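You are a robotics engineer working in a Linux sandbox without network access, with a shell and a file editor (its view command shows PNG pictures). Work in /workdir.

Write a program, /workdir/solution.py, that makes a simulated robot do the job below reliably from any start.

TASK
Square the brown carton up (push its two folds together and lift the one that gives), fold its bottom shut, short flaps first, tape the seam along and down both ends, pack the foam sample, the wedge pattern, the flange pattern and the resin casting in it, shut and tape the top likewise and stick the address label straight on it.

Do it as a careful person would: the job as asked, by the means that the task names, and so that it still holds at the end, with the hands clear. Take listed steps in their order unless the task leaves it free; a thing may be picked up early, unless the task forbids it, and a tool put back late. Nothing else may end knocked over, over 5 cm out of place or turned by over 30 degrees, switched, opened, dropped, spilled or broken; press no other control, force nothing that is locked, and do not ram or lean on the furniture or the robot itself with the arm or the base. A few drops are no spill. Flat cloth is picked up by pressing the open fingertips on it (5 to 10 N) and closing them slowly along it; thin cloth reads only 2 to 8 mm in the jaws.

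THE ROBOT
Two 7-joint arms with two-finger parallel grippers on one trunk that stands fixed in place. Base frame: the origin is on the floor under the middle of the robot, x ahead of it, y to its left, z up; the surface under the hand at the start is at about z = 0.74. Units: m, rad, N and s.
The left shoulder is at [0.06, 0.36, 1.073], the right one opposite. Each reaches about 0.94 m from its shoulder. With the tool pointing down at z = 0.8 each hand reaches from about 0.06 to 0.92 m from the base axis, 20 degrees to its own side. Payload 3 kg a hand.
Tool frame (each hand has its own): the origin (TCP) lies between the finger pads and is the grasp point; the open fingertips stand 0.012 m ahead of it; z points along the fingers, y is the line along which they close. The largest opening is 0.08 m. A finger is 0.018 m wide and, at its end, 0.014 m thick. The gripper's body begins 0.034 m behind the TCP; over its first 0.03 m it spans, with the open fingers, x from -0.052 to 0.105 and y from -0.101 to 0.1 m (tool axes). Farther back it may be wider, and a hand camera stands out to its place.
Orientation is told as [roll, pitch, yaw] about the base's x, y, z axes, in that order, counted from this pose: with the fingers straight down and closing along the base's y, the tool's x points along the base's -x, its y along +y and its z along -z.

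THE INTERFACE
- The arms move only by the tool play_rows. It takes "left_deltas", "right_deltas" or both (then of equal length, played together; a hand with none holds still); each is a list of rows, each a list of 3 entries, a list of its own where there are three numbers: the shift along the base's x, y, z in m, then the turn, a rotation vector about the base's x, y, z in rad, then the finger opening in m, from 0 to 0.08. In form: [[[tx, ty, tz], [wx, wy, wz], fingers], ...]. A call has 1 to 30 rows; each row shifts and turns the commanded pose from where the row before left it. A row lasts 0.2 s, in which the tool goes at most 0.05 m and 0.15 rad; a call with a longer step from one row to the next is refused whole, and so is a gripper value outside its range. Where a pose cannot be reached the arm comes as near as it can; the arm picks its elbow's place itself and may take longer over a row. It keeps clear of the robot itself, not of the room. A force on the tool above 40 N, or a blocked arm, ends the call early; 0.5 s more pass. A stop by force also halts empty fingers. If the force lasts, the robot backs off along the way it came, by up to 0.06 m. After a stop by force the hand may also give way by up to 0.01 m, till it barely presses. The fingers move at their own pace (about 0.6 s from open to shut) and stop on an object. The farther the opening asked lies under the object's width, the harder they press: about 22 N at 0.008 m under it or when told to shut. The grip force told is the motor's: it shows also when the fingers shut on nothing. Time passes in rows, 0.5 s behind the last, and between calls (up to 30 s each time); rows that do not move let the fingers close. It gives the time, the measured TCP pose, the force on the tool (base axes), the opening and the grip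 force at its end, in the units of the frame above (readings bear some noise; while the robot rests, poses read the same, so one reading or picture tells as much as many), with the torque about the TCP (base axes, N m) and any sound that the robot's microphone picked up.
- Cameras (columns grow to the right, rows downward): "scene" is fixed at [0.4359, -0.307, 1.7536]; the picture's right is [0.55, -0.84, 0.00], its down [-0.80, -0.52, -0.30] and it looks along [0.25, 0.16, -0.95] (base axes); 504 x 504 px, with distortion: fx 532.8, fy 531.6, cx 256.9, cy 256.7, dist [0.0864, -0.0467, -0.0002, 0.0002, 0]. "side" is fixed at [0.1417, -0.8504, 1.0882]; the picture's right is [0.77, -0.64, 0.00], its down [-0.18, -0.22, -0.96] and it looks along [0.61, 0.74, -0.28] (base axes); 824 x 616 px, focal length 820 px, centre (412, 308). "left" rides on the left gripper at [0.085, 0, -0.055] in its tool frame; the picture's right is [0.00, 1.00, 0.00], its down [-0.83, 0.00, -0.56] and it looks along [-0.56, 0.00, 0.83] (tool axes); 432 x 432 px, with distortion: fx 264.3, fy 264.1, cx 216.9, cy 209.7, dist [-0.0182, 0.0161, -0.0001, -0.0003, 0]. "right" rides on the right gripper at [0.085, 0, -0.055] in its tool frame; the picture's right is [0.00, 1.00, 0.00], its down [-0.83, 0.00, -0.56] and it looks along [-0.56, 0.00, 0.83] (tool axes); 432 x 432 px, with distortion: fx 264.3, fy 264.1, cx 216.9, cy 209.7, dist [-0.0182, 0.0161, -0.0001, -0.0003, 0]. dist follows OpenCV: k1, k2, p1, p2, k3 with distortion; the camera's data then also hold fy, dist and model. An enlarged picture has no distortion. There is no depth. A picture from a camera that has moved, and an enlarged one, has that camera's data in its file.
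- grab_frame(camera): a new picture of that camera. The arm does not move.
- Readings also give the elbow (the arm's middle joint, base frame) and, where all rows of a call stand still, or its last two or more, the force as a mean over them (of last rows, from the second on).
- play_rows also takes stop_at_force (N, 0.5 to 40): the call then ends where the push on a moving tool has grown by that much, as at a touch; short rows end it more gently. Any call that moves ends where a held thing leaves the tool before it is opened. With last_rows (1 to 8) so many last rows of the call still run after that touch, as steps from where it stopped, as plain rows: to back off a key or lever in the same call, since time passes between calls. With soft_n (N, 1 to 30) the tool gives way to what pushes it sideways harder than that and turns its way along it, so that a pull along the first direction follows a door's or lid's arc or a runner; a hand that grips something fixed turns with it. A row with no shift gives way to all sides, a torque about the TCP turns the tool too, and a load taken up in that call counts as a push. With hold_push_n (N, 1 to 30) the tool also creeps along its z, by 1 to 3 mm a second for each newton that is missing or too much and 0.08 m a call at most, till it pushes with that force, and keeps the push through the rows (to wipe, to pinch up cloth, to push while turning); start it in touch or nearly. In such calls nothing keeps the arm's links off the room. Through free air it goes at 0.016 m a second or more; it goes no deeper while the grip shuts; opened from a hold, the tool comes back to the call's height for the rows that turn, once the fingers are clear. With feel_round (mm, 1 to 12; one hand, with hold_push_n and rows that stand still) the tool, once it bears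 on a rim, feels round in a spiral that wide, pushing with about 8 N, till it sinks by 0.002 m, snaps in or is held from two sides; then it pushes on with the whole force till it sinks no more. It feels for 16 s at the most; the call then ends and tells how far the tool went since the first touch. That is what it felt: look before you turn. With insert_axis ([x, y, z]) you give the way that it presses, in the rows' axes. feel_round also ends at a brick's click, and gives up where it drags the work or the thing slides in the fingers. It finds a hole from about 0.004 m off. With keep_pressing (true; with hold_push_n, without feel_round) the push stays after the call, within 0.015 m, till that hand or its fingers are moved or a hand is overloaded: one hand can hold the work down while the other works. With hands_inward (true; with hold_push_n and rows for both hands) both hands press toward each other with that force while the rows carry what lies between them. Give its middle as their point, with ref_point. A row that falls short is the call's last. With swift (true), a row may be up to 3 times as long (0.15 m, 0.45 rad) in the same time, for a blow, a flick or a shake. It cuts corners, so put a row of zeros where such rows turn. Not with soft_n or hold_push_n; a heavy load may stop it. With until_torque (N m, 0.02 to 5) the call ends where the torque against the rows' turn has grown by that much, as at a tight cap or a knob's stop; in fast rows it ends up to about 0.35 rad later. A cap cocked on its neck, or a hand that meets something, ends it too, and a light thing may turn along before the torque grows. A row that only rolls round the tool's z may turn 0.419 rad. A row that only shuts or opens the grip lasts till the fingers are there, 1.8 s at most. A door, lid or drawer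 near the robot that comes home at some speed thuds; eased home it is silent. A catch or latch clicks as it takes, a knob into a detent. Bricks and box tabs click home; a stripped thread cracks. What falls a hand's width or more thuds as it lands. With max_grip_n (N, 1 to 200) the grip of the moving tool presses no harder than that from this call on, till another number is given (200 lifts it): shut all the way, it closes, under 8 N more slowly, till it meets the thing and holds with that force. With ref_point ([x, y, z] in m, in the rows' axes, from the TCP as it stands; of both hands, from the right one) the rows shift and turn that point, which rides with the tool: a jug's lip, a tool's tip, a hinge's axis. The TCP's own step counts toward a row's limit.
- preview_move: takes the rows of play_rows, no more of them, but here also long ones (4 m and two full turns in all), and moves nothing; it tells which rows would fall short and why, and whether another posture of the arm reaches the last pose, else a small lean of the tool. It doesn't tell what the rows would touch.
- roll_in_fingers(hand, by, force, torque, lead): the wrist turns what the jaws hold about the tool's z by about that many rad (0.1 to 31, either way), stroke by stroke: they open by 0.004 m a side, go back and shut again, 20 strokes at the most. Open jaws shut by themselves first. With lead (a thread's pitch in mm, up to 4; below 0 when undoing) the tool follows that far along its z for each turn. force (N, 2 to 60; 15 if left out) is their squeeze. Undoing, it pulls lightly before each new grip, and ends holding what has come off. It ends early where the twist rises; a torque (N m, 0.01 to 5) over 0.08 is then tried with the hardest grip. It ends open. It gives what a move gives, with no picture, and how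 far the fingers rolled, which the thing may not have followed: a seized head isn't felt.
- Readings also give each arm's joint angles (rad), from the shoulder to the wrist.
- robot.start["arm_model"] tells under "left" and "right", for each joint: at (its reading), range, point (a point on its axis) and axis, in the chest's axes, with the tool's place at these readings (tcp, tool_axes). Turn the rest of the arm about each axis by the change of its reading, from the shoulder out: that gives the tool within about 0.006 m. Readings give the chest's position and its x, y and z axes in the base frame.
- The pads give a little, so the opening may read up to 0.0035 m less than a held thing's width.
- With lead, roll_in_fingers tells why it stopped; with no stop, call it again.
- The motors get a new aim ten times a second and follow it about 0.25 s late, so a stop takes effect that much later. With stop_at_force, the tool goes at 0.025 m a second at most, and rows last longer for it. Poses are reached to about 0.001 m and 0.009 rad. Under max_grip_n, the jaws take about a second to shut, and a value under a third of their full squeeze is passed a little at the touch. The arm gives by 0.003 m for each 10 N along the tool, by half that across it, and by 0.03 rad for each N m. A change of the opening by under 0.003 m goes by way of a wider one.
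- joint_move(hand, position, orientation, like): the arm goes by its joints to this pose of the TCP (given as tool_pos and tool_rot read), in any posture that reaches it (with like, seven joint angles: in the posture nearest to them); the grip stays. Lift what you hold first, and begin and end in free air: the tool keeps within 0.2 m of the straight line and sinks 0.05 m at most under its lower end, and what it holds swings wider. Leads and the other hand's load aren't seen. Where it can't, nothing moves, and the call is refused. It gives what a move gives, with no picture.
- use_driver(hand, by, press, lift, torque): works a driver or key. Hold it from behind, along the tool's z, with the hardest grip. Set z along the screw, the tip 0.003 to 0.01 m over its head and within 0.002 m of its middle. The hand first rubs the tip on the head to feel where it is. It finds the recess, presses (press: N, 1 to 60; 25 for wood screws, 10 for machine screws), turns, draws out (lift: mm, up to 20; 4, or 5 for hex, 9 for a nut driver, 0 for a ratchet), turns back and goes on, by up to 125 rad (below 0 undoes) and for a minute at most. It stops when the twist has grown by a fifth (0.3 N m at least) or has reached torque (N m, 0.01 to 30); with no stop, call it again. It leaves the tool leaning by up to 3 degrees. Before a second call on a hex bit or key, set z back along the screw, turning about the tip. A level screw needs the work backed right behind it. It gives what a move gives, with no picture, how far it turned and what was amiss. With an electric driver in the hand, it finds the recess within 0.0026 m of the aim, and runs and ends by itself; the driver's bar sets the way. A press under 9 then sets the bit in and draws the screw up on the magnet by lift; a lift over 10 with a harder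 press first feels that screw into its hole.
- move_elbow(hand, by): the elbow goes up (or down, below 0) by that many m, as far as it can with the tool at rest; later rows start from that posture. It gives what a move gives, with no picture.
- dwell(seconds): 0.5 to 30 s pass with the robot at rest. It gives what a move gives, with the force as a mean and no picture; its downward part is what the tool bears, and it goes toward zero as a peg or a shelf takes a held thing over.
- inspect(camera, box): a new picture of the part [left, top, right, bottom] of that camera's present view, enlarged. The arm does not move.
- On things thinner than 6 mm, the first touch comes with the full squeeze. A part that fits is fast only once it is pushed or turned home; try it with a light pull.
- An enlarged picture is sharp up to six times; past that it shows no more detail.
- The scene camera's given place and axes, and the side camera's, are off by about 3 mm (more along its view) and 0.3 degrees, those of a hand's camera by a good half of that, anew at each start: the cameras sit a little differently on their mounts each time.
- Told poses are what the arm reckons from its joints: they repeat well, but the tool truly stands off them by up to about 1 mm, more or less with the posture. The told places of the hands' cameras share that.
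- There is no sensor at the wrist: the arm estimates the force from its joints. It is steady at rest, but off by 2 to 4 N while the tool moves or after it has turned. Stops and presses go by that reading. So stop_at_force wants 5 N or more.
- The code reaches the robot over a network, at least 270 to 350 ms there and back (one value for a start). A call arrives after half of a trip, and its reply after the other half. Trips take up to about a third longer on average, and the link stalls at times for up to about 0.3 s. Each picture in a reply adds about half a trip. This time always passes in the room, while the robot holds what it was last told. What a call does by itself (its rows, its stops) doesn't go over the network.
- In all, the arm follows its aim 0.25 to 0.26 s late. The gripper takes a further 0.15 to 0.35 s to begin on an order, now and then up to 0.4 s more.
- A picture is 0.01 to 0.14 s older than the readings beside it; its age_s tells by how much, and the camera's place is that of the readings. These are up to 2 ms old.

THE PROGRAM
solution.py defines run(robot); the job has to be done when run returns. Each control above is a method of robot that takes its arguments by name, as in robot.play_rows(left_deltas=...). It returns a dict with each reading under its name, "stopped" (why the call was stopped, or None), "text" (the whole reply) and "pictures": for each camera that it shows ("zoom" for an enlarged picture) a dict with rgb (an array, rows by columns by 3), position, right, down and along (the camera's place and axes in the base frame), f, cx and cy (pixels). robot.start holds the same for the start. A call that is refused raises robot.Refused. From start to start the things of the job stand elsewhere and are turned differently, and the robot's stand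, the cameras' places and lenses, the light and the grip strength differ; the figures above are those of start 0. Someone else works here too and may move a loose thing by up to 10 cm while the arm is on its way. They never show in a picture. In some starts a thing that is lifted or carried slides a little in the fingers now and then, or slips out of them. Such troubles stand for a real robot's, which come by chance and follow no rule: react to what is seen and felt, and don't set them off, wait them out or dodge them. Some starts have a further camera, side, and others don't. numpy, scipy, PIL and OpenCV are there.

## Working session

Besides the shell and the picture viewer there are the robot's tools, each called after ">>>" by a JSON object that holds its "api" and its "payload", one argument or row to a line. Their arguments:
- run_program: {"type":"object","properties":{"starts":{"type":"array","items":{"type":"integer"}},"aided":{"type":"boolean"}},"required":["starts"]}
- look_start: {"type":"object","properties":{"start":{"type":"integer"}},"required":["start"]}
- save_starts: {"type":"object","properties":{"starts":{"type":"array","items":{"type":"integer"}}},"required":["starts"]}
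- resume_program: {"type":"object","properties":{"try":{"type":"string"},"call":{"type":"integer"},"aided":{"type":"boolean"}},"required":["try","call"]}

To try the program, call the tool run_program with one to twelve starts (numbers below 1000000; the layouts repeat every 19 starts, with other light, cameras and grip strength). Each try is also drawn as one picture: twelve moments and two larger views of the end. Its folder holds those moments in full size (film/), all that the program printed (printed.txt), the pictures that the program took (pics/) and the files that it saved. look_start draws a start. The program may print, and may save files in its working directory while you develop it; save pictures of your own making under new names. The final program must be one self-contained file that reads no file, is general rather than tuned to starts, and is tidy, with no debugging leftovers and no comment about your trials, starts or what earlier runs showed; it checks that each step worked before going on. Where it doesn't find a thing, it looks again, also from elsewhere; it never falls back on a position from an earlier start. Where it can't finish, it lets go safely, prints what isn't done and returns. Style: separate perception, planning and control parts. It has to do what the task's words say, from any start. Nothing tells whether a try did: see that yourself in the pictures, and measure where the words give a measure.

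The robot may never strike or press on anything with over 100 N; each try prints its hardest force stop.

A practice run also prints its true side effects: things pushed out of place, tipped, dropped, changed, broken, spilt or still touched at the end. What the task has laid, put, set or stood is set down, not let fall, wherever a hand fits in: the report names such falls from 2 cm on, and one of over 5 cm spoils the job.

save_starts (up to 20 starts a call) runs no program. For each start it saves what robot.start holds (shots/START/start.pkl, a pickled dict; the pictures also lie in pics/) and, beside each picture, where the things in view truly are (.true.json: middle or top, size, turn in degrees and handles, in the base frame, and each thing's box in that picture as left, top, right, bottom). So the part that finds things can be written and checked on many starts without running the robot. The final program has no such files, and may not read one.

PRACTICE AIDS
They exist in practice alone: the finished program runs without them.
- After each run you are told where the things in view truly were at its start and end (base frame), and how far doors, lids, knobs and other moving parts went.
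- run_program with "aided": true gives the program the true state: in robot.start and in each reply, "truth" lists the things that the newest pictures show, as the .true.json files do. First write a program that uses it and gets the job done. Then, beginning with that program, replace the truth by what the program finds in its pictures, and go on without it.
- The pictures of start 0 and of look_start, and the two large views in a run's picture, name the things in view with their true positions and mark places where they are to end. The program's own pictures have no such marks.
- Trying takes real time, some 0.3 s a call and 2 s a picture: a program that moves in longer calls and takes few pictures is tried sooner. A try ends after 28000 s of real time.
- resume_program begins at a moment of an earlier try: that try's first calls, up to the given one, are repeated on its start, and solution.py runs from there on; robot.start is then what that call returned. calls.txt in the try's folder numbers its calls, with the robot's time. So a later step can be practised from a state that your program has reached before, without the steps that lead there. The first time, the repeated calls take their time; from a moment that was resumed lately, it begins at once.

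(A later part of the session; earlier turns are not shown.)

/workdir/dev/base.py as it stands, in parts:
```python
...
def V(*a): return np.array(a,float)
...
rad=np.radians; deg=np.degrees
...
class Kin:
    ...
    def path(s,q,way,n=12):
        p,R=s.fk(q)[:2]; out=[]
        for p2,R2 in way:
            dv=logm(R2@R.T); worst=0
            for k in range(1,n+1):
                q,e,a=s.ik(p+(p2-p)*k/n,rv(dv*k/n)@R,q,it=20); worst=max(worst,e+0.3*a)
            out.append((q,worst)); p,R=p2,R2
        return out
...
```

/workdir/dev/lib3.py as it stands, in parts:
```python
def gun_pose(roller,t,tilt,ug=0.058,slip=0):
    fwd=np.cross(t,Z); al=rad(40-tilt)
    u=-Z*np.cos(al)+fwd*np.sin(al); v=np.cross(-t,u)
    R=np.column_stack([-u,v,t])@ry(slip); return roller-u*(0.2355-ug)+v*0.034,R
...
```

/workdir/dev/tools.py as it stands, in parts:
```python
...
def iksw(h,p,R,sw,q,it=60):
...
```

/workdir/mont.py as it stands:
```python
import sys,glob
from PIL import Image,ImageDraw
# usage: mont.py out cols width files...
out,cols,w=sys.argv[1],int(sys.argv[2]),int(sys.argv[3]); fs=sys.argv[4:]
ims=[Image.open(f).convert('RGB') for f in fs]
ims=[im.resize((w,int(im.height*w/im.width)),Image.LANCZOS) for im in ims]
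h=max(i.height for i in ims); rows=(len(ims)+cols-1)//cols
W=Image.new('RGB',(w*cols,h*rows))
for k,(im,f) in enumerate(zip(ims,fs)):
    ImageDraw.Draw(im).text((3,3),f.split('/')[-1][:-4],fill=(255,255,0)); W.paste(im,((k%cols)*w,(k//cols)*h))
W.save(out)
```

```bash
cd /workdir; cat runs/038_start3/log.txt | sed -E 's/ (bb|fb|lb|rb|bw|lw|rw)=[0-9.]+//g' | cut -c1-200; ls runs/038_start3/pics | tail; grep -n -i "heard" runs/0{24,26,27,28,37}_start3/log.txt
```

```text
slip 1.9 [-0.0935  0.0175  0.0031] [ 0.0585 -0.0001 -0.0016]
23.5
[457]  r p571,-348,963 e0.6,-0.9,-0.2 a6 F4,3,-5 M0.1,-0.2,-0.2 w22.0  
20 Fa -3.6 Fz -5.2 Mw 0.17 w22.0 roller a 20.4 z -58.1 [] [0.671, -0.172, 0.79]
14 Fa -2.3 Fz -7.2 Mw 0.21 w22.0 roller a 14.6 z -57.1 [] [0.671, -0.172, 0.79]
11 Fa -1.8 Fz -6.0 Mw 0.10 w22.0 roller a 12.8 z -56.4 [] [0.671, -0.172, 0.79]
8 Fa -0.3 Fz -6.1 Mw -0.20 w22.0 roller a 12.1 z -56.2 [] [0.671, -0.172, 0.79]
5 Fa 2.5 Fz -7.0 Mw -0.44 w22.0 roller a 9.8 z -55.4 ['heard: rip'] [0.671, -0.172, 0.79]
2 Fa 3.3 Fz -6.7 Mw -0.44 w22.2 roller a 7.9 z -53.9 [] [0.671, -0.172, 0.79]
-1 Fa 2.0 Fz -7.6 Mw -0.39 w22.5 roller a 4.6 z -53.0 [] [0.671, -0.172, 0.79]
-4 Fa 2.2 Fz -6.5 Mw -0.40 w22.7 roller a 2.2 z -52.3 [] [0.671, -0.172, 0.79]
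-8 Fa 2.6 Fz -6.7 Mw -0.45 w23.2 roller a -2.1 z -50.6 [] [0.671, -0.171, 0.79]
35 Fa -0.8 Fz -6.0 Mw -0.21 w23.0 roller a -1.1 z -35.4 [] [0.671, -0.171, 0.79]
20 Fa -0.8 Fz -6.8 Mw -0.23 w23.0 roller a -0.9 z -20.4 [] [0.671, -0.171, 0.79]
8 Fa -2.0 Fz -7.2 Mw -0.17 w23.0 roller a -1.0 z -8.2 [] [0.671, -0.171, 0.79]
edge Fa -0.8 Fz -6.8 Mw -0.02 w22.2 roller a 5.7 z -2.3 [] [0.671, -0.171, 0.79]
[488] on top r p588,-195,1031 e1.3,0.0,2.7 a12 F2,1,7 M-0.3,-0.2,-0.1 w22.0  
   > heard: snap, rip, rip
   T  C:[0.671, -0.171, 0.79] y-96 t90 gun:[0.588, -0.223, 1.002] y-84 t94 bt=90.3 ft=90.3 lt=90
[492]  l p599,280,1096 e-0.6,0.2,-4.0 a8 F-0,-0,-4 M-0.3,0.2,0.2 w60.0  
[498] corner r p620,128,909 e-0.1,-0.1,-1.0 a4 F2,2,-4 M0.3,0.0,0.0 w22.0  
   > heard: rip, rip, rip
   T  C:[0.671, -0.174, 0.79] y-96 t90 gun:[0.619, 0.088, 0.917] y-92 t91 bt=90.3 ft=90.3 lt=90
[504]  l p660,1,1076 e0.5,0.7,-3.9 a8 F0,0,-1 M0.0,0.2,0.0 w0.0  
[507]  l p642,-150,852 e0.5,-0.7,5.2 a12 F-4,2,14 M0.0,0.1,0.0 w0.0  
   T held C:[0.672, -0.174, 0.79] y-96 t90 gun:[0.619, 0.088, 0.918] y-92 t91 bt=90.3 ft=90.3 lt=90 rt=90
16 Fa -4.1 Fz -5.0 Mw 0.31 w22.0 roller a -242.4 z -7.6 [] [0.672, -0.174, 0.79]
12 Fa -3.6 Fz -5.3 Mw 0.39 w22.0 roller a -238.5 z -8.7 [] [0.672, -0.174, 0.79]
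9 Fa -8.4 Fz -4.7 Mw 0.53 w22.0 roller a -237.2 z -10.8 [] [0.672, -0.174, 0.79]
6 Fa -9.5 Fz -4.7 Mw 0.74 w22.0 roller a -236.1 z -12.4 ['heard: rip'] [0.672, -0.175, 0.79]
3 Fa -8.2 Fz -5.0 Mw 0.82 w22.5 roller a -233.4 z -13.9 [] [0.672, -0.175, 0.79]
0 Fa -10.3 Fz -5.1 Mw 0.87 w23.0 roller a -230.6 z -14.7 ['heard: rip'] [0.672, -0.175, 0.79]
25 Fa -8.0 Fz -2.6 Mw 0.73 w23.0 roller a -230.5 z -26.2 [] [0.672, -0.175, 0.79]
40 Fa -7.5 Fz -3.3 Mw 0.73 w23.2 roller a -230.3 z -41.9 ['heard: rip'] [0.672, -0.175, 0.79]
55 Fa -8.0 Fz -2.8 Mw 0.74 w23.2 roller a -230.3 z -56.5 ['heard: snap, rip'] [0.672, -0.175, 0.79]
ease Fa -1.8 Fz -5.0 Mw 0.44 w23.2 roller a -236.4 z -55.6 [] [0.672, -0.175, 0.79]
[532]  l p660,201,1117 e-0.3,0.7,-3.4 a7 F-1,0,-0 M0.0,-0.1,0.1 w0.0  
-20 Fa -2.7 Fz -5.4 Mw 0.46 w23.0 roller a -238.3 z -57.5 [] [0.672, -0.174, 0.79]
-12 Fa -4.3 Fz -5.6 Mw 0.51 w23.0 roller a -238.2 z -57.3 [] [0.672, -0.174, 0.79]
-4 Fa -4.0 Fz -6.1 Mw 0.47 w23.0 roller a -237.5 z -56.8 [] [0.672, -0.174, 0.79]
4 Fa -3.7 Fz -5.7 Mw 0.42 w23.0 roller a -237.1 z -57.6 [] [0.672, -0.174, 0.79]
12 Fa -2.4 Fz -7.0 Mw 0.36 w22.7 roller a -237.6 z -57.1 [] [0.672, -0.179, 0.79]
20 Fa -3.9 Fz -6.9 Mw 0.35 w22.5 roller a -238.0 z -57.2 [] [0.671, -0.19, 0.79]
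[548]  r p582,-235,1109 e0.0,-0.6,-0.5 a6 F3,3,-7 M0.2,-0.5,-0.1 w22.0  
   > heard: snap
   T away C:[0.671, -0.19, 0.79] y-96 t90 gun:[0.582, -0.252, 1.072] y-11 t93 bt=90.1 ft=90.3 lt=90 rt=90
[551]  l p681,87,946 e0.2,0.1,-3.1 a8 F1,0,-0 M-0.1,0.3,0.1 w0.0  
wall 214.45059418678284
215_scene.json
215_scene.png
226_side.json
226_side.png
227_zoom.json
227_zoom.png
259_left.json
259_left.png
260_zoom.json
260_zoom.png
runs/024_start3/log.txt:7:   > heard: rip
runs/024_start3/log.txt:12:   > heard: rip, rip
runs/026_start3/log.txt:2:   > heard: rip
runs/026_start3/log.txt:5:   > heard: rip
runs/026_start3/log.txt:8:   > heard: rip
runs/026_start3/log.txt:11:   > heard: rip
runs/026_start3/log.txt:14:   > heard: rip
runs/026_start3/log.txt:17:   > heard: rip, rip
runs/027_start3/log.txt:8:   > heard: snap
runs/028_start3/log.txt:10:   > heard: rip
runs/028_start3/log.txt:15:   > heard: rip
runs/028_start3/log.txt:22:   > heard: snap
runs/037_start3/log.txt:35:   > heard: rip, snap, rip
runs/037_start3/log.txt:37:   > heard: snap, rip, rip, rip
runs/037_start3/log.txt:41:   > heard: rip, rip, rip
runs/037_start3/log.txt:55:   > heard: snap
```

View /workdir/start0/pics/000_side.png

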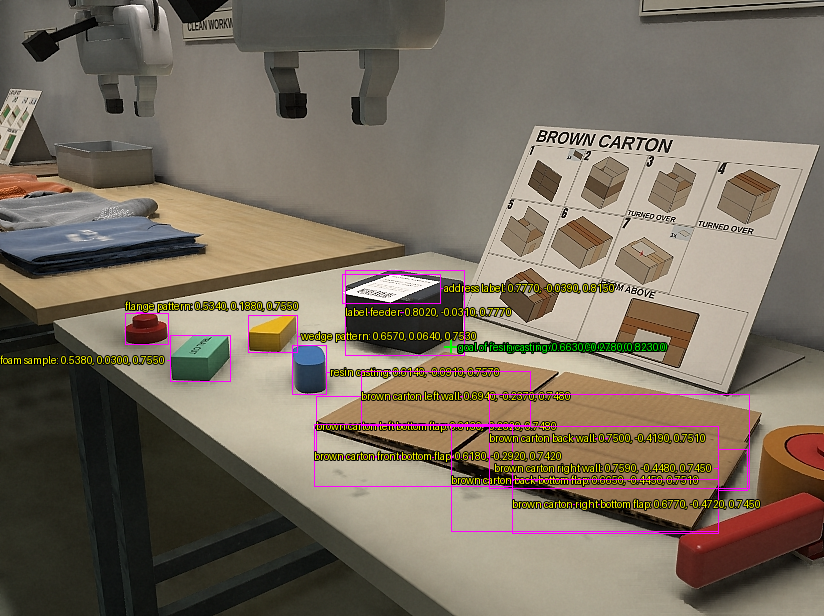

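```bash
cd /workdir; for r in 024 026 027 028; do echo == $r; cat runs/${r}_start3/log.txt | sed -E 's/ (bb|fb|lb|rb|bw|lw|rw|bt|ft|lt|rt)=[0-9.-]+//g' | cut -c1-150; done; echo == 037; sed -n 30,60p runs/037_start3/log.txt | sed -E 's/ (bb|fb|lb|rb|bw|lw|rw|bt|ft|lt|rt)=[0-9.-]+//g' | cut -c1-150
```

```text
== 024
slip 1.4 [-0.0934  0.0165  0.0022] [ 0.0591  0.0004 -0.001 ]
[129]  r p549,-328,1052 e0.1,-0.2,0.3 a4 F3,2,-6 M0.1,-0.3,-0.2 w22.0  
slip 0.8 [-0.0936  0.0175  0.0012] [ 0.0591 -0.0002 -0.0004]
[131]  r p552,-311,1052 e0.5,-0.5,0.4 a13 F3,1,-7 M-0.0,-0.3,-0.4 w22.0  
   T touch C:[0.5, -0.134, 0.869] y-100 t90 gun:[0.552, -0.328, 1.018] y16 t93
[133]  r p553,-306,1051 e0.3,-1.6,-0.4 a21 F2,-2,-5 M-0.5,-0.1,-0.3 w22.2  
   > heard: rip
   T touch C:[0.5, -0.134, 0.869] y-100 t90 gun:[0.552, -0.324, 1.017] y-13 t92
[137]  r p553,-306,1092 e0.1,-1.3,-0.1 a17 F3,-0,-6 M-0.4,-0.2,-0.3 w22.2  
   T up C:[0.5, -0.134, 0.869] y-100 t90 gun:[0.552, -0.324, 1.057] y-11 t92
[141]  r p571,-212,1100 e1.0,-1.0,1.2 a24 F2,-3,-3 M-0.7,-0.2,-0.0 w26.0  
   > heard: rip, rip
   T top C:[0.501, -0.134, 0.869] y-100 t90 gun:[0.567, -0.245, 1.076] y-95 t92
wall 63.86127257347107
== 026
[139]  r p560,-265,1111 e0.3,0.4,0.9 a19 F3,0,-6 M0.1,-0.3,0.0 w22.0  
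   > heard: rip
   T corner C:[0.5, -0.135, 0.869] y-100 t90 gun:[0.558, -0.285, 1.077] y-73 t92
[142]  r p572,-200,1109 e0.8,0.6,2.9 a11 F2,-0,3 M-0.1,-0.1,0.0 w22.0  
   > heard: rip
   T 22 C:[0.5, -0.135, 0.869] y-100 t90 gun:[0.569, -0.228, 1.081] y-93 t92
[145]  r p576,-181,1109 e1.0,0.3,2.9 a11 F2,0,3 M-0.1,-0.1,-0.1 w22.0  
   > heard: rip
   T 22 C:[0.5, -0.135, 0.869] y-100 t90 gun:[0.573, -0.208, 1.081] y-92 t92
[149]  l p705,278,1081 e-0.7,-2.2,-3.3 a2 F-2,-1,4 M0.5,-0.3,-0.3 w59.7  
   > heard: rip
   T left gone C:[0.5, -0.135, 0.869] y-100 t90 gun:[0.573, -0.208, 1.081] y-92 t92
[152]  r p586,-121,1109 e0.9,1.4,2.9 a12 F3,1,2 M-0.1,-0.2,-0.1 w22.0  
   > heard: rip
   T 22 C:[0.5, -0.135, 0.869] y-100 t90 gun:[0.583, -0.148, 1.081] y-93 t92
[155]  r p604,-16,1106 e0.1,0.7,-0.2 a23 F4,4,-3 M0.4,-0.1,-0.3 w22.0  
   > heard: rip, rip
   T edge C:[0.5, -0.135, 0.869] y-100 t90 gun:[0.601, -0.043, 1.078] y-93 t92
[158]  r p628,114,1026 e1.0,0.6,0.5 a20 F2,3,-5 M0.6,-0.3,-0.1 w22.0  
   T round C:[0.5, -0.136, 0.869] y-100 t90 gun:[0.623, 0.075, 1.027] y-98 t91
[161]  r p628,116,979 e0.8,0.5,0.9 a17 F2,4,-4 M0.4,-0.2,-0.3 w22.0  
   T down C:[0.5, -0.137, 0.869] y-100 t90 gun:[0.622, 0.077, 0.981] y-98 t91
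['brown carton', 'foam sample', 'brown carton inside', 'flange pattern', 'resin casting', 'address label', 'red tape gun', 'brown carton left wall', '
[164]  l p697,101,1021 e-0.7,-0.1,-3.1 a4 F-4,-2,6 M0.5,-0.7,-0.5 w59.7  
[166]  r p620,88,1009 e-1.5,6.4,-6.4 a56 F10,20,-22 M-1.6,0.3,-0.4 w27.0  
   T -10 C:[0.493, -0.17, 0.869] y-98 t90 gun:[0.615, 0.05, 1.012] y-97 t91
[168]  r p616,86,1007 e2.1,44.1,-32.4 a330 F6,9,-14 M-0.5,-0.1,-0.1 w24.0  STOP stopped in row 2 (right hand): the force on the tool passed its limit 
   T abort C:[0.491, -0.177, 0.869] y-97 t90 gun:[0.612, 0.046, 1.005] y-96 t90
wall 108.86881160736084
== 027
[164]  r p623,90,1007 e-0.0,-0.0,0.3 a3 F3,2,-6 M0.5,-0.3,-0.1 w22.0  
   T -14 C:[0.499, -0.141, 0.869] y-99 t90 gun:[0.618, 0.051, 1.001] y-98 t91
[166]  r p619,66,1026 e-0.0,-0.1,0.1 a4 F3,4,-5 M0.3,-0.2,-0.3 w22.0  
   T -4 C:[0.499, -0.142, 0.869] y-99 t90 gun:[0.614, 0.029, 1.014] y-97 t91
[168]  r p614,39,1041 e-0.1,0.4,-0.0 a4 F3,3,-7 M0.3,-0.4,-0.1 w22.0  
   T 6 C:[0.498, -0.145, 0.869] y-99 t90 gun:[0.609, 0.005, 1.022] y-96 t92
[170]  r p608,9,1051 e-0.7,0.2,0.4 a2 F4,3,-7 M0.3,-0.4,-0.2 w22.0  
   > heard: snap
   T 16 C:[0.497, -0.149, 0.869] y-99 t90 gun:[0.604, -0.021, 1.026] y-95 t92
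[172]  r p613,38,1046 e-0.4,0.3,0.3 a2 F3,3,-6 M0.3,-0.4,-0.3 w22.0  
   T away C:[0.497, -0.149, 0.869] y-99 t90 gun:[0.61, 0.008, 1.021] y-95 t92
[174]  l p731,186,1056 e0.4,1.1,-0.5 a3 F-3,-1,5 M0.4,-0.5,-0.5 w59.7  
[179]  r p594,-74,1167 e-0.3,1.2,0.0 a5 F3,4,-6 M0.2,-0.2,-0.4 w22.0  
   T away C:[0.497, -0.149, 0.869] y-99 t90 gun:[0.592, -0.092, 1.132] y-8 t92
wall 53.733548164367676
== 028
[161]  r p630,133,988 e-0.7,-0.5,-0.5 a4 F1,3,-4 M0.3,-0.2,-0.1 w22.0 q-1.7,-0.8,2.4,1.7,-1.6,0.9,-2.0 
[0.14, -0.093, 1.244]
[167]  l p660,2,1100 e0.4,1.7,0.2 a8 F-3,-2,7 M0.3,-0.5,-0.8 w0.0 q-0.2,0.8,1.2,1.3,-0.8,1.5,-2.4 
[170]  l p634,-140,931 e0.9,1.9,3.9 a4 F-3,-2,14 M0.2,-0.5,-0.6 w0.0 q0.2,1.1,1.0,1.1,-0.9,1.3,-2.2 
[0.3478, 0.2439, 1.1751] [0.1391, -0.0931, 1.2439]
   T held C:[0.5, -0.138, 0.869] y-100 t90 gun:[0.625, 0.094, 0.997] y-98 t91
[173]  r p629,132,988 e-0.7,0.9,0.2 a4 F4,8,-5 M0.5,-0.3,-0.4 w22.0 q-1.7,-0.8,2.4,1.7,-1.6,0.9,-2.0 
   T 0.011 C:[0.5, -0.138, 0.869] y-100 t90 gun:[0.624, 0.093, 0.997] y-98 t91
[175]  r p629,130,989 e-0.7,1.2,0.4 a5 F2,8,-5 M0.6,-0.3,-0.4 w22.0 q-1.7,-0.8,2.4,1.7,-1.6,0.9,-2.0 
   > heard: rip
   T 0.0095 C:[0.5, -0.139, 0.869] y-99 t90 gun:[0.624, 0.092, 0.997] y-98 t91
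[177]  r p629,130,988 e-0.7,1.9,0.0 a5 F2,7,-6 M0.6,-0.4,-0.3 w22.0 q-1.7,-0.8,2.4,1.7,-1.6,0.9,-2.0 
   T 0.008 C:[0.499, -0.14, 0.869] y-99 t90 gun:[0.624, 0.091, 0.997] y-98 t91
[180]  r p629,129,941 e-0.4,1.2,-0.1 a4 F3,5,-3 M0.6,-0.1,-0.1 w22.0 q-1.7,-0.9,2.4,1.7,-1.6,0.9,-1.9 
   > heard: rip
   T down C:[0.499, -0.141, 0.869] y-99 t90 gun:[0.624, 0.091, 0.95] y-98 t91
[181]  r p630,131,941 e-0.7,-0.2,0.1 a2 F2,0,-5 M0.4,-0.2,0.1 w22.0 q-1.7,-0.9,2.4,1.7,-1.6,0.9,-1.9 
[186]  l p660,199,1120 e0.5,-1.0,-0.3 a3 F-3,-2,6 M0.2,-0.5,-0.8 w0.0 q-0.8,0.7,1.5,1.6,-0.7,1.5,-2.6 
[188]  r p607,5,1042 e-0.9,0.3,-0.2 a5 F5,3,-6 M0.4,-0.3,-0.2 w22.0 q-1.5,-0.4,2.3,2.1,-1.9,1.0,-0.9 
   T cut C:[0.497, -0.155, 0.869] y-98 t90 gun:[0.604, -0.024, 1.016] y-95 t92
[191]  r p585,-123,1167 e-0.6,0.1,-0.1 a11 F3,3,-6 M0.3,-0.3,-0.1 w22.0 q-1.5,0.3,2.2,2.4,-2.2,1.2,-0.9 
   > heard: snap
   T away C:[0.497, -0.155, 0.869] y-98 t90 gun:[0.583, -0.141, 1.132] y-19 t92
[194]  l p731,184,1056 e0.8,-1.4,0.2 a6 F-3,-1,5 M0.4,-0.5,-0.5 w0.0 q-0.6,1.0,1.2,1.2,-0.3,1.5,-1.7 
wall 55.629833698272705
== 037
[449] up r p547,-415,1006 e1.7,0.1,-0.7 a6 F5,1,-7 M-0.0,-0.4,-0.1 w22.0 q-2.2,0.2,2.2,2.8,-2.8,1.2,-0.1 
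slip 2.0 [-0.0934  0.0175  0.0033] [ 0.0575  0.0003 -0.0019]
[454]  l p600,-72,856 e0.4,-0.5,5.0 a6 F1,1,7 M-0.3,0.3,0.1 w60.0 q0.1,0.7,0.5,1.8,1.0,0.5,-2.1 
   T held C:[0.671, -0.171, 0.79] y-96 t90 gun:[0.545, -0.424, 0.968] y63 t92
[459] wall r p575,-318,966 e1.4,-1.4,-0.9 a23 F3,-2,-6 M-0.6,-0.2,-0.0 w22.5 q-1.7,-0.2,1.9,2.7,-2.8,1.2,0.1 
   > heard: rip, snap, rip
[463] on top r p588,-195,1030 e2.0,-0.2,3.0 a12 F4,-1,7 M-0.2,0.0,0.1 w22.0 q-2.0,0.0,2.5,2.6,-2.5,1.1,-0.6 
   > heard: snap, rip, rip, rip
   T  C:[0.671, -0.171, 0.79] y-96 t90 gun:[0.588, -0.223, 1.002] y-87 t93
[466]  l p599,279,1101 e-0.6,-1.1,1.4 a7 F-0,1,-4 M-0.2,0.2,0.2 w60.0 q-0.4,0.1,0.3,2.0,0.8,1.4,-2.1 
[473] corner r p620,120,919 e1.2,0.3,-1.4 a5 F2,3,-5 M0.5,-0.1,-0.1 w22.0 q-1.7,-0.9,2.4,1.7,-1.7,0.9,-1.7 
   > heard: rip, rip, rip
   T  C:[0.67, -0.175, 0.79] y-96 t90 gun:[0.618, 0.08, 0.925] y-93 t91
[478]  l p661,-1,1082 e1.1,-0.7,1.5 a8 F-1,-1,-1 M-0.1,-0.0,-0.0 w0.0 q0.1,0.5,0.5,1.4,-0.3,1.3,-2.6 
[482]  l p643,-150,852 e1.8,-0.8,3.2 a11 F-3,1,4 M-0.0,-0.0,0.0 w0.0 q0.5,1.1,0.4,1.1,-0.4,1.1,-2.3 
   T held C:[0.671, -0.175, 0.79] y-96 t90 gun:[0.618, 0.08, 0.925] y-93 t91
[486] down r p619,114,869 e0.2,1.5,-1.3 a7 F2,6,-4 M0.6,-0.1,-0.1 w22.0 q-1.7,-1.0,2.5,1.7,-1.7,0.9,-1.6 
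   T down C:[0.671, -0.176, 0.79] y-96 t90 gun:[0.617, 0.074, 0.875] y-93 t91
[487]  r p620,117,869 e1.0,-0.3,-1.7 a4 F2,2,-4 M0.4,-0.2,-0.0 w22.0 q-1.7,-1.0,2.5,1.7,-1.7,0.9,-1.6 
[491]  l p661,200,1121 e0.6,-0.4,1.4 a10 F-1,-0,0 M-0.1,-0.1,-0.0 w0.0 q-0.2,0.2,0.5,1.7,-0.1,1.3,-2.9 
[493]  r p608,2,958 e1.2,0.2,-0.8 a5 F4,4,-6 M0.3,-0.2,-0.2 w22.0 q-1.6,-0.6,2.3,2.1,-2.0,0.9,-0.7 
   T cut C:[0.67, -0.188, 0.79] y-96 t90 gun:[0.607, -0.029, 0.933] y-90 t92
[496]  r p593,-134,1086 e0.7,0.4,-2.2 a8 F3,4,-7 M0.2,-0.3,-0.3 w22.0 q-1.5,0.1,2.1,2.5,-2.4,1.1,-0.5 
   T away C:[0.67, -0.188, 0.79] y-96 t90 gun:[0.594, -0.152, 1.05] y-13 t93
[502] flat r p582,-469,988 e2.2,1.0,-2.3 a3 F1,3,-2 M-0.5,0.0,0.1 w22.0 q-1.6,0.9,1.6,2.2,-1.0,1.2,-1.1 
   > heard: snap
[510] laid r p664,-678,888 e2.4,1.4,-1.3 a2 F0,0,0 M-0.0,-0.0,0.1 w45.0 q-1.3,1.0,1.1,1.6,-0.9,1.1,-0.2 
   T gun C:[0.67, -0.188, 0.79] y-96 t90 gun:[0.696, -0.655, 0.769] y10 t0
[514]  l p705,33,1030 e1.5,-0.6,1.5 a5 F-0,0,-0 M-0.0,0.2,0.0 w0.0 q0.1,0.7,0.4,1.3,0.1,1.3,-1.7 
wall 260.5495181083679
```

```bash
cd /workdir; for r in 024 026 027 028; do echo == $r; sed -n '/^def main/,$p' runs/${r}_start3/solution.py | cut -c1-260; done
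```

```text
== 024
def main(b,n):
    b.pic('scene'); c,a,w=stand(b); b.pic('right')
    top=c[2]+0.0515; E=c+a*0.1135; E[2]=top; sl=slip_of(b)
    G=lambda P,t:gun_pose(P,w,t,0.058,sl)
    b.go(right=[G(E+a*0.025-Z*0.045,42)+(None,3),(None,None,None,2)]); slip_of(b)
    for d in(0.008,0.002):
        b.go(right=[G(E+a*d-Z*0.045,42)+(None,4),(None,None,None,2)]); b.state('touch')
    side(b,E,0.1)
    b.go(right=[G(E+a*0.002-Z*0.005,42)+(None,8)]); b.state('up'); side(b,E,0.1)
    b.go(right=[G(E+0.002*(a*np.cos(k)+Z*np.sin(k)),42-k*4)+(None,2) for k in np.linspace(0,np.pi/2,5)[1:]]+[G(E-a*0.04-Z*0.002,25)+(None,8)]); b.state('top'); side(b,E,0.1)
== 026
def main(b,n):
    b.pic('scene'); c,a,w=stand(b); b.showq=False
    top=c[2]+0.0515; E=c+a*0.1135; E[2]=top; F=E-a*0.227; sl=rad(1)
    G=lambda P,t:gun_pose(P,w,t,0.059,sl)
    b.go(right=[G(E+a*0.002+Z*0.002,42)+(None,8),G(E-a*0.002+Z*0.0105,40)+(None,3),G(E-a*0.015+Z*0.0105,35)+(None,3)]); b.state('corner')
    b.go(right=[G(E-a*0.04+Z*0.007,22)+(None,5),(None,None,None,2)]); b.state('22'); side(b,E,0.12)
    b.go(right=[G(E-a*0.06+Z*0.007,22)+(None,4),(None,None,None,2)]); b.state('22')
    if b.r['right_gripper_width']>0.026: return
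    p=b.cmd['left'][0]; b.go(left=[(p+Z*0.02,None,None,3),(p+Z*0.04-a*0.1,),(p+Z*0.15-a*0.35+w*0.05,)]); b.state('left gone')
    b.go(right=[G(E-a*0.12+Z*0.007,22)+(None,8),(None,None,None,2)]); b.state('22')
    if np.linalg.norm(stand(b)[0]-c)>0.02: side(b,c,0.2); return
    b.go(right=[G(F+Z*0.007,22)+(None,8),(None,None,None,2)]); b.state('edge'); side(b,c+Z*0.05,0.2)
    b.go(right=[G(F+0.009*(-a*np.sin(k)+Z*np.cos(k)),22-k*30)+(None,2) for k in np.linspace(0,np.pi/2,7)[1:]]); b.state('round')
    b.go(right=[G(F-a*0.009-Z*0.045,-26)+(None,8),(None,None,None,2)]); b.state('down')
    log_([t['name'] for t in b.last['truth']])
    p,R=look_pose(F-Z*0.02,rad(-125),rad(25),0.3); b.mv('left',p,R,soft=True); b.pic('left')
    for t in(-10,5,20):
        b.go(right=[G(F-a*0.009-Z*0.045,t)+(None,4),(None,None,None,2)]); b.state(str(t))
    b.pic('left')
== 027
def main(b,n):
    b.pic('scene'); c,a,w=stand(b); b.showq=False
    top=c[2]+0.0515; E=c+a*0.1135; E[2]=top; F=E-a*0.227; sl=rad(1)
    G=lambda P,t:gun_pose(P,w,t,0.059,sl)
    for t in(-14,-4,6,16):
        b.go(right=[G(F-a*0.011-Z*0.045,t)+(None,4),(None,None,None,2)]); b.state(str(t))
    b.go(right=[G(F-a*0.04-Z*0.05,16)+(None,6),(None,None,None,2)]); b.state('away')
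    p,R=look_pose(F-Z*0.03,rad(-120),rad(25),0.4); b.mv('left',p,R,soft=True); c1=b.pic('left'); CAMS['left']=c1; zoom_at(b,'left',F-Z*0.02,0.1)
    b.go(right=[G(F-a*0.05+Z*0.03,30)+(None,8),G(F-a*0.0+Z*0.07,40)+(None,8)]); b.state('away'); zoom_at(b,'left',F-Z*0.02,0.1)
== 028
def main(b,n):
    b.pic('scene'); c,a,w=stand(b); b.showq=True
    top=c[2]+0.0515; E=c+a*0.1135; E[2]=top; F=E-a*0.227; sl=rad(1)
    G=lambda P,t:gun_pose(P,w,t,0.059,sl)
    b.go(right=[G(F-a*0.014-Z*0.008,-36)+(None,4)]); log_(b.r['right_elbow'])
    R=frame(-Z,x=w); p=c-a*0.02+w*0.05; p[2]=top+0.012
    way=[(V(0.66,0.2,1.12),R,0.0),(V(0.66,0.0,1.1),),(p+Z*0.13,),(p+Z*0.02,),(p,None,None,3),(p-Z*0.005,None,None,3)]
    b.go(left=way[:2],soft=True); b.go(left=way[2:],soft=True); log_(b.r['left_elbow'],b.r['right_elbow']); b.state('held'); b.pic('side'); b.pic('scene')
    if b.short: return
    for d in(0.011,0.0095,0.008):
        b.go(right=[G(F-a*d-Z*0.008,-36)+(None,2),(None,None,None,3)]); b.state(str(d))
    b.go(right=[G(F-a*0.008-Z*0.055,-36)+(None,8),(None,None,None,2)]); b.state('down')
    b.go(right=[G(F-a*0.012-Z*0.055,-36)+(None,2)])
    b.go(left=[(p+Z*0.02,None,None,2)]+way[:3][::-1])
    b.go(right=[G(F-a*0.012-Z*0.055,t) for t in range(-30,19,6)]); b.state('cut')
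    b.go(right=[G(F-a*0.04-Z*0.05,16)+(None,3),G(F-a*0.05+Z*0.03,30)+(None,4),G(F+a*0.05+Z*0.07,40)+(None,4)]); b.state('away')
    p,R=look_pose(F-Z*0.03,rad(-120),rad(25),0.4); b.mv('left',p,R,soft=True); c1=b.pic('left'); CAMS['left']=c1; zoom_at(b,'left',F-Z*0.02,0.1)
```

```bash
cd /workdir; ls runs/037_start3/pics runs/028_start3/pics runs/024_start3/pics runs/026_start3/pics| grep png | tr '\n' ' '; ls v; python3 mont.py v/m.png 3 520 runs/024_start3/pics/*zoom.png runs/038_start3/pics/227_zoom.png runs/038_start3/pics/259_left.png runs/038_start3/pics/260_zoom.png
```

```text
056_scene.png 057_right.png 061_side.png 063_zoom.png 065_zoom.png 068_zoom.png 065_zoom.png 066_scene.png 069_side.png 071_zoom.png 077_zoom.png 082_left.png 081_scene.png 086_side.png 087_scene.png 099_left.png 100_zoom.png 189_left.png 192_scene.png 196_scene.png 206_scene.png 210_scene.png 227_side.png 228_zoom.png 230_left.png m.png
scenes0.png
scenes1.png
```

View /workdir/v/m.png

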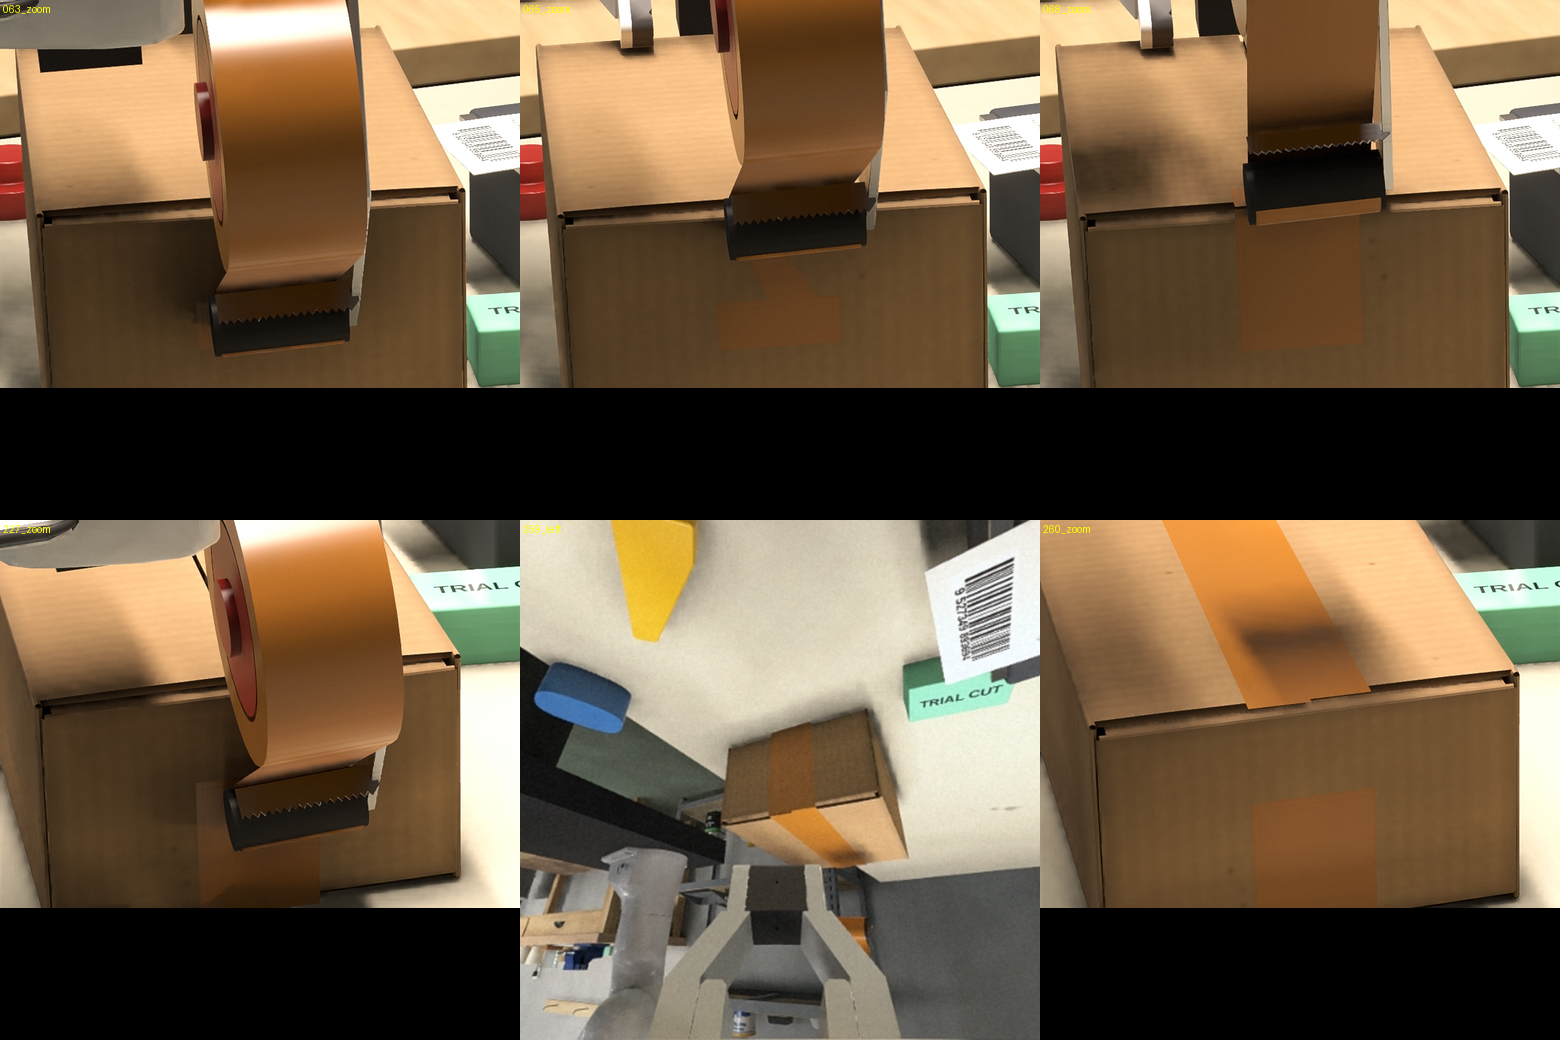

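```bash
cd /workdir; cat dev/tools.py dev/lay.py; cat show.sh mk.sh; python3 mont.py v/m.png 2 620 runs/037_start3/pics/228_zoom.png runs/037_start3/pics/230_left.png
```

```text
import sys,json,cv2,numpy as np
sys.path.insert(0,'/workdir/dev')
from base import *
from PIL import Image
def load(f):
    f=f[:-4] if f.endswith('.png') else f
    c=json.load(open(f+'.json'))
    for k in('position','right','down','along','dist'):
        if k in c: c[k]=np.array(c[k],float)
    c['rgb']=np.array(Image.open(f+'.png').convert('RGB')); return c
def ortho(c,o,ex,ey,xr,yr,res,grid=0.01):
    xs=np.arange(xr[0],xr[1],res); ys=np.arange(yr[1],yr[0],-res)
    X,Y=np.meshgrid(xs,ys); P=o+X[...,None]*ex+Y[...,None]*ey
    uv=project(c,P.reshape(-1,3)).reshape(*X.shape,2).astype(np.float32)
    im=cv2.remap(c['rgb'],uv[...,0]-0.5,uv[...,1]-0.5,cv2.INTER_CUBIC).copy()
    if grid:
        ov=im.copy()
        for k in range(int(np.ceil(xr[0]/grid)),int(xr[1]/grid)+1):
            x=int(round((k*grid-xr[0])/res)); cv2.line(ov,(x,0),(x,im.shape[0]),(0,255,255) if k%5 else (255,255,0),1)
            if k%5==0: cv2.putText(im,f'{k*grid*1000:.0f}',(x+2,12),0,0.4,(255,255,0))
        for k in range(int(np.ceil(yr[0]/grid)),int(yr[1]/grid)+1):
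            y=int(round((yr[1]-k*grid)/res)); cv2.line(ov,(0,y),(im.shape[1],y),(0,255,255) if k%5 else (255,255,0),1)
            if k%5==0: cv2.putText(im,f'{k*grid*1000:.0f}',(2,y-2),0,0.4,(255,255,0))
        im=cv2.addWeighted(im,0.8,ov,0.2,0)
    return im
def save(im,f='v/m.png'): Image.fromarray(im).save('/workdir/'+f)
import pickle
def start(i): return pickle.load(open(f'/workdir/shots/{i}/start.pkl','rb'))
_S=start(0); KIN={h:Kin(_S['arm_model'][h]) for h in('left','right')}
def chk(h,way,q=None):
    k=KIN[h]; r=k.path(k.at if q is None else q,way)
    for (q,w),(p,R) in zip(r,way):
        P=k.fk(q)[2]; print(h,p,'q',np.round(q,2),'err %.3f'%w,'elbow',np.round(P[3],2),'wrist',np.round(P[4],2))
    return q
def swivel(h,q):
    P=KIN[h].fk(q)[2]; S,E,W=P[0],P[3],P[4]; n=unit(W-S); up=unit(Z-n*n[2]); out=np.cross(n,up)*(1 if h=='right' else -1)
    return deg(np.arctan2((E-S)@out,(E-S)@up))
def iksw(h,p,R,sw,q,it=60):
    k=KIN[h]; q=np.array(q,float)
    for i in range(it):
        p0,R0,P,A=k.fk(q); s0=swivel(h,q); e=np.r_[p-p0,0.3*logm(R@R0.T),0.2*rad((sw-s0+180)%360-180)]
        if np.linalg.norm(e)<3e-4: return q
        Js=np.r_[[0.2*rad((swivel(h,q+1e-4*np.eye(7)[j])-s0+180)%360-180)/1e-4 for j in range(4)],0,0,0]
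        J=np.vstack([np.cross(A,p0-P).T,0.3*A.T,Js]); dq=np.linalg.solve(J.T@J+1e-4*np.eye(7),J.T@e); q+=dq*min(1,0.4/np.abs(dq).max())
    return None
import json,glob,numpy as np
XE=[.46,.41,.41,.46,.46,.31,.36,.46,.51,.36,.51,.46,.41,.41,.51,.41,.51,.36,.46]
def truth(i):
    T={}
    for f in glob.glob(f'/workdir/shots/{i}/pics/*.true.json'):
        d=json.load(open(f)); d=d if isinstance(d,list) else d.get('things',d)
        for t in d: T[t['name']]=t
    return T
if __name__=='__main__':
    for i in range(19):
        T=truth(i); s=f'{i:2} xe{XE[i]:.2f}'
        for n in('brown carton','label feeder','red tape gun','foam sample','wedge pattern','flange pattern','resin casting'):
            t=T.get(n)
            if t is None: s+=f' {n[:2]} -'; continue
            c=t['handles'][0] if 'gun' in n else t['centre']; s+=f" {n[:2]} {c[0]*100:.0f},{c[1]*100:.0f}"+(f",{t['yaw']:.0f}" if n[:2] in('br','la') or 'gun' in n else '')
        print(s)
    print(truth(3)['label feeder'],truth(3)['wedge pattern'],truth(3)['resin casting'],truth(3)['flange pattern'])
#!/bin/bash
# show.sh nruns pattern cols width
cd /workdir; date +%T; ds=$(ls -d runs/* | tail -${1:-1}); for d in $ds; do echo $d; [ -f $d/log.txt ] && cut -c1-200 $d/log.txt; done
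python3 mont.py v/m.png ${3:-4} ${4:-400} $(for x in $ds; do ls $x/pics/*.png | grep -v 000_ | tail -n +${5:-1} | grep -E "${2:-side}"; done)
#!/bin/bash
cat dev/base.py "$@" > solution.py && python3 -m py_compile solution.py
```

View /workdir/v/m.png

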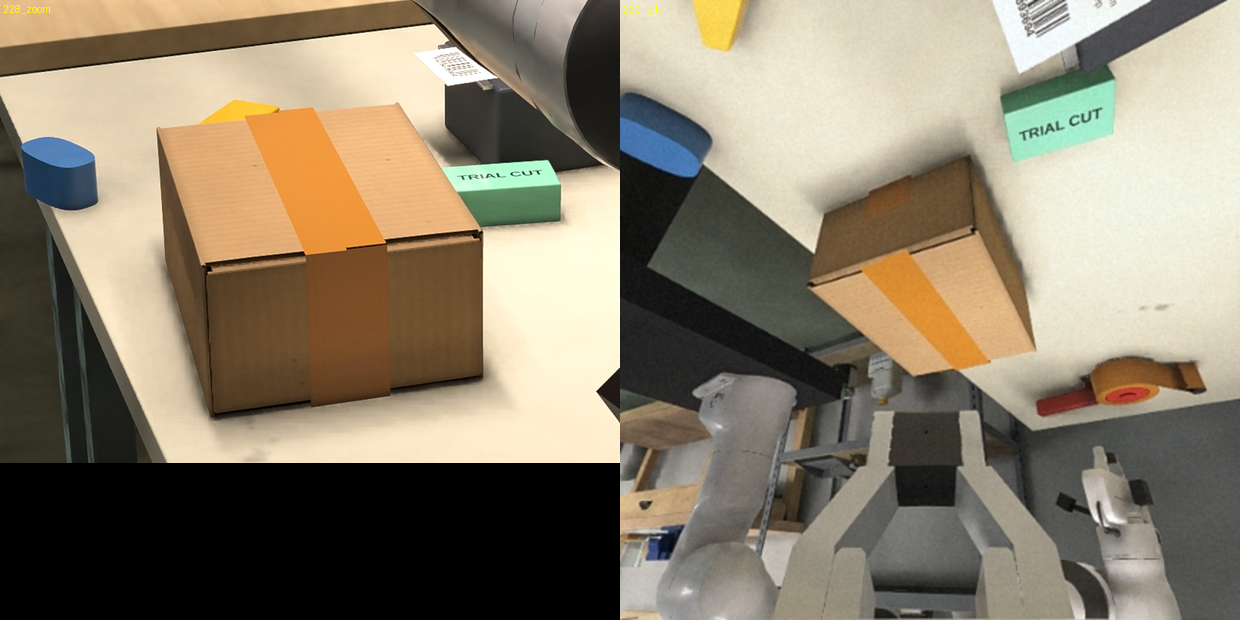

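```bash
cd /workdir; cat > /tmp/s1.py <<'E'
import sys; sys.path.insert(0,'/workdir/dev')
from tools import *
exec(open('/workdir/dev/lib3.py').read())
k=KIN['right']; print(k.lo,k.hi)
def best(p,R):
    out=[]
    q=np.array([-1.7,-0.2,1.9,2.7,-2.7,1.2,0.1])
    for sw in range(-10,121,10):
        r=iksw('right',p,R,sw,q)
        if r is None: continue
        m=min((r-k.lo).min(),(k.hi-r).min()); out.append((m,sw,r))
    return max(out,key=lambda x:x[0]) if out else (-9,0,q)
for top in(0.92,0.8415):
  for xc,yc,ya in[(0.58,-0.15,-100),(0.58,-0.10,-100),(0.63,-0.12,-100),(0.58,-0.10,-110),(0.63,-0.10,-90),(0.66,-0.15,-95)]:
    a=V(np.cos(rad(ya)),np.sin(rad(ya)),0); w=np.cross(Z,a); E=V(xc,yc,top)+a*0.1135; F=E-a*0.227; s=f'{top} {xc} {yc} {ya}:'
    for P,t in[(E+a*0.02-Z*0.04,42),(E+a*0.02-Z*0.04,60),(E+a*0.02-Z*0.04,75),(E+a*0.02-Z*0.04,90),(F-a*0.02-Z*0.05,-36)]:
        m,sw,q=best(*gun_pose(P,w,t)); j=np.argmin(np.minimum(q-k.lo,k.hi-q)); s+=f'  {t}: {m:.2f}(q{j+1},sw{sw})'
    print(s)
E
python3 /tmp/s1.py
```

```text
[-2.8623 -1.7279 -2.8623  0.1047 -2.8623 -0.576  -3.6477] [2.8623 1.7279 2.8623 3.0369 2.8623 3.1241 2.0769]
0.92 0.58 -0.15 -100:  42: 0.18(q5,sw-10)  60: -0.00(q5,sw-10)  75: -0.12(q5,sw-10)  90: -0.19(q5,sw-10)  -36: -0.04(q3,sw-10)
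0.92 0.58 -0.1 -100:  42: 0.30(q4,sw-10)  60: 0.18(q5,sw-10)  75: 0.06(q5,sw-10)  90: -0.02(q5,sw-10)  -36: -0.06(q3,sw-10)
0.92 0.63 -0.12 -100:  42: 0.24(q5,sw-10)  60: 0.09(q5,sw-10)  75: -0.02(q5,sw-10)  90: -0.09(q5,sw-10)  -36: -0.07(q3,sw-10)
0.92 0.58 -0.1 -110:  42: 0.26(q4,sw-10)  60: 0.15(q4,sw-10)  75: 0.09(q4,sw-10)  90: 0.06(q4,sw-10)  -36: -0.08(q3,sw-10)
0.92 0.63 -0.1 -90:  42: -0.02(q5,sw-10)  60: -0.16(q5,sw-10)  75: -0.26(q5,sw-10)  90: -0.31(q5,sw-10)  -36: -0.05(q3,sw-10)
0.92 0.66 -0.15 -95:  42: -0.02(q5,sw-10)  60: -0.16(q5,sw-10)  75: -0.25(q5,sw-10)  90: -0.31(q5,sw-10)  -36: -0.05(q3,sw-10)
0.8415 0.58 -0.15 -100:  42: 0.19(q5,sw-10)  60: 0.03(q5,sw-10)  75: -0.07(q5,sw-10)  90: -0.15(q5,sw-10)  -36: -0.07(q3,sw-10)
0.8415 0.58 -0.1 -100:  42: 0.30(q4,sw-10)  60: 0.20(q5,sw-10)  75: 0.10(q5,sw-10)  90: 0.03(q5,sw-10)  -36: -0.09(q3,sw-10)
0.8415 0.63 -0.12 -100:  42: 0.24(q5,sw-10)  60: 0.10(q5,sw-10)  75: 0.01(q5,sw-10)  90: -0.05(q5,sw-10)  -36: -0.09(q3,sw-10)
0.8415 0.58 -0.1 -110:  42: 0.27(q4,sw-10)  60: 0.18(q4,sw-10)  75: 0.14(q4,sw-10)  90: 0.14(q4,sw-10)  -36: -0.10(q3,sw-10)
0.8415 0.63 -0.1 -90:  42: -0.00(q5,sw-10)  60: -0.13(q5,sw-10)  75: -0.22(q5,sw-10)  90: -0.28(q5,sw-10)  -36: -0.08(q3,sw-10)
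0.8415 0.66 -0.15 -95:  42: -0.00(q5,sw-10)  60: -0.13(q5,sw-10)  75: -0.22(q5,sw-10)  90: -0.28(q5,sw-10)  -36: -0.08(q3,sw-10)
```

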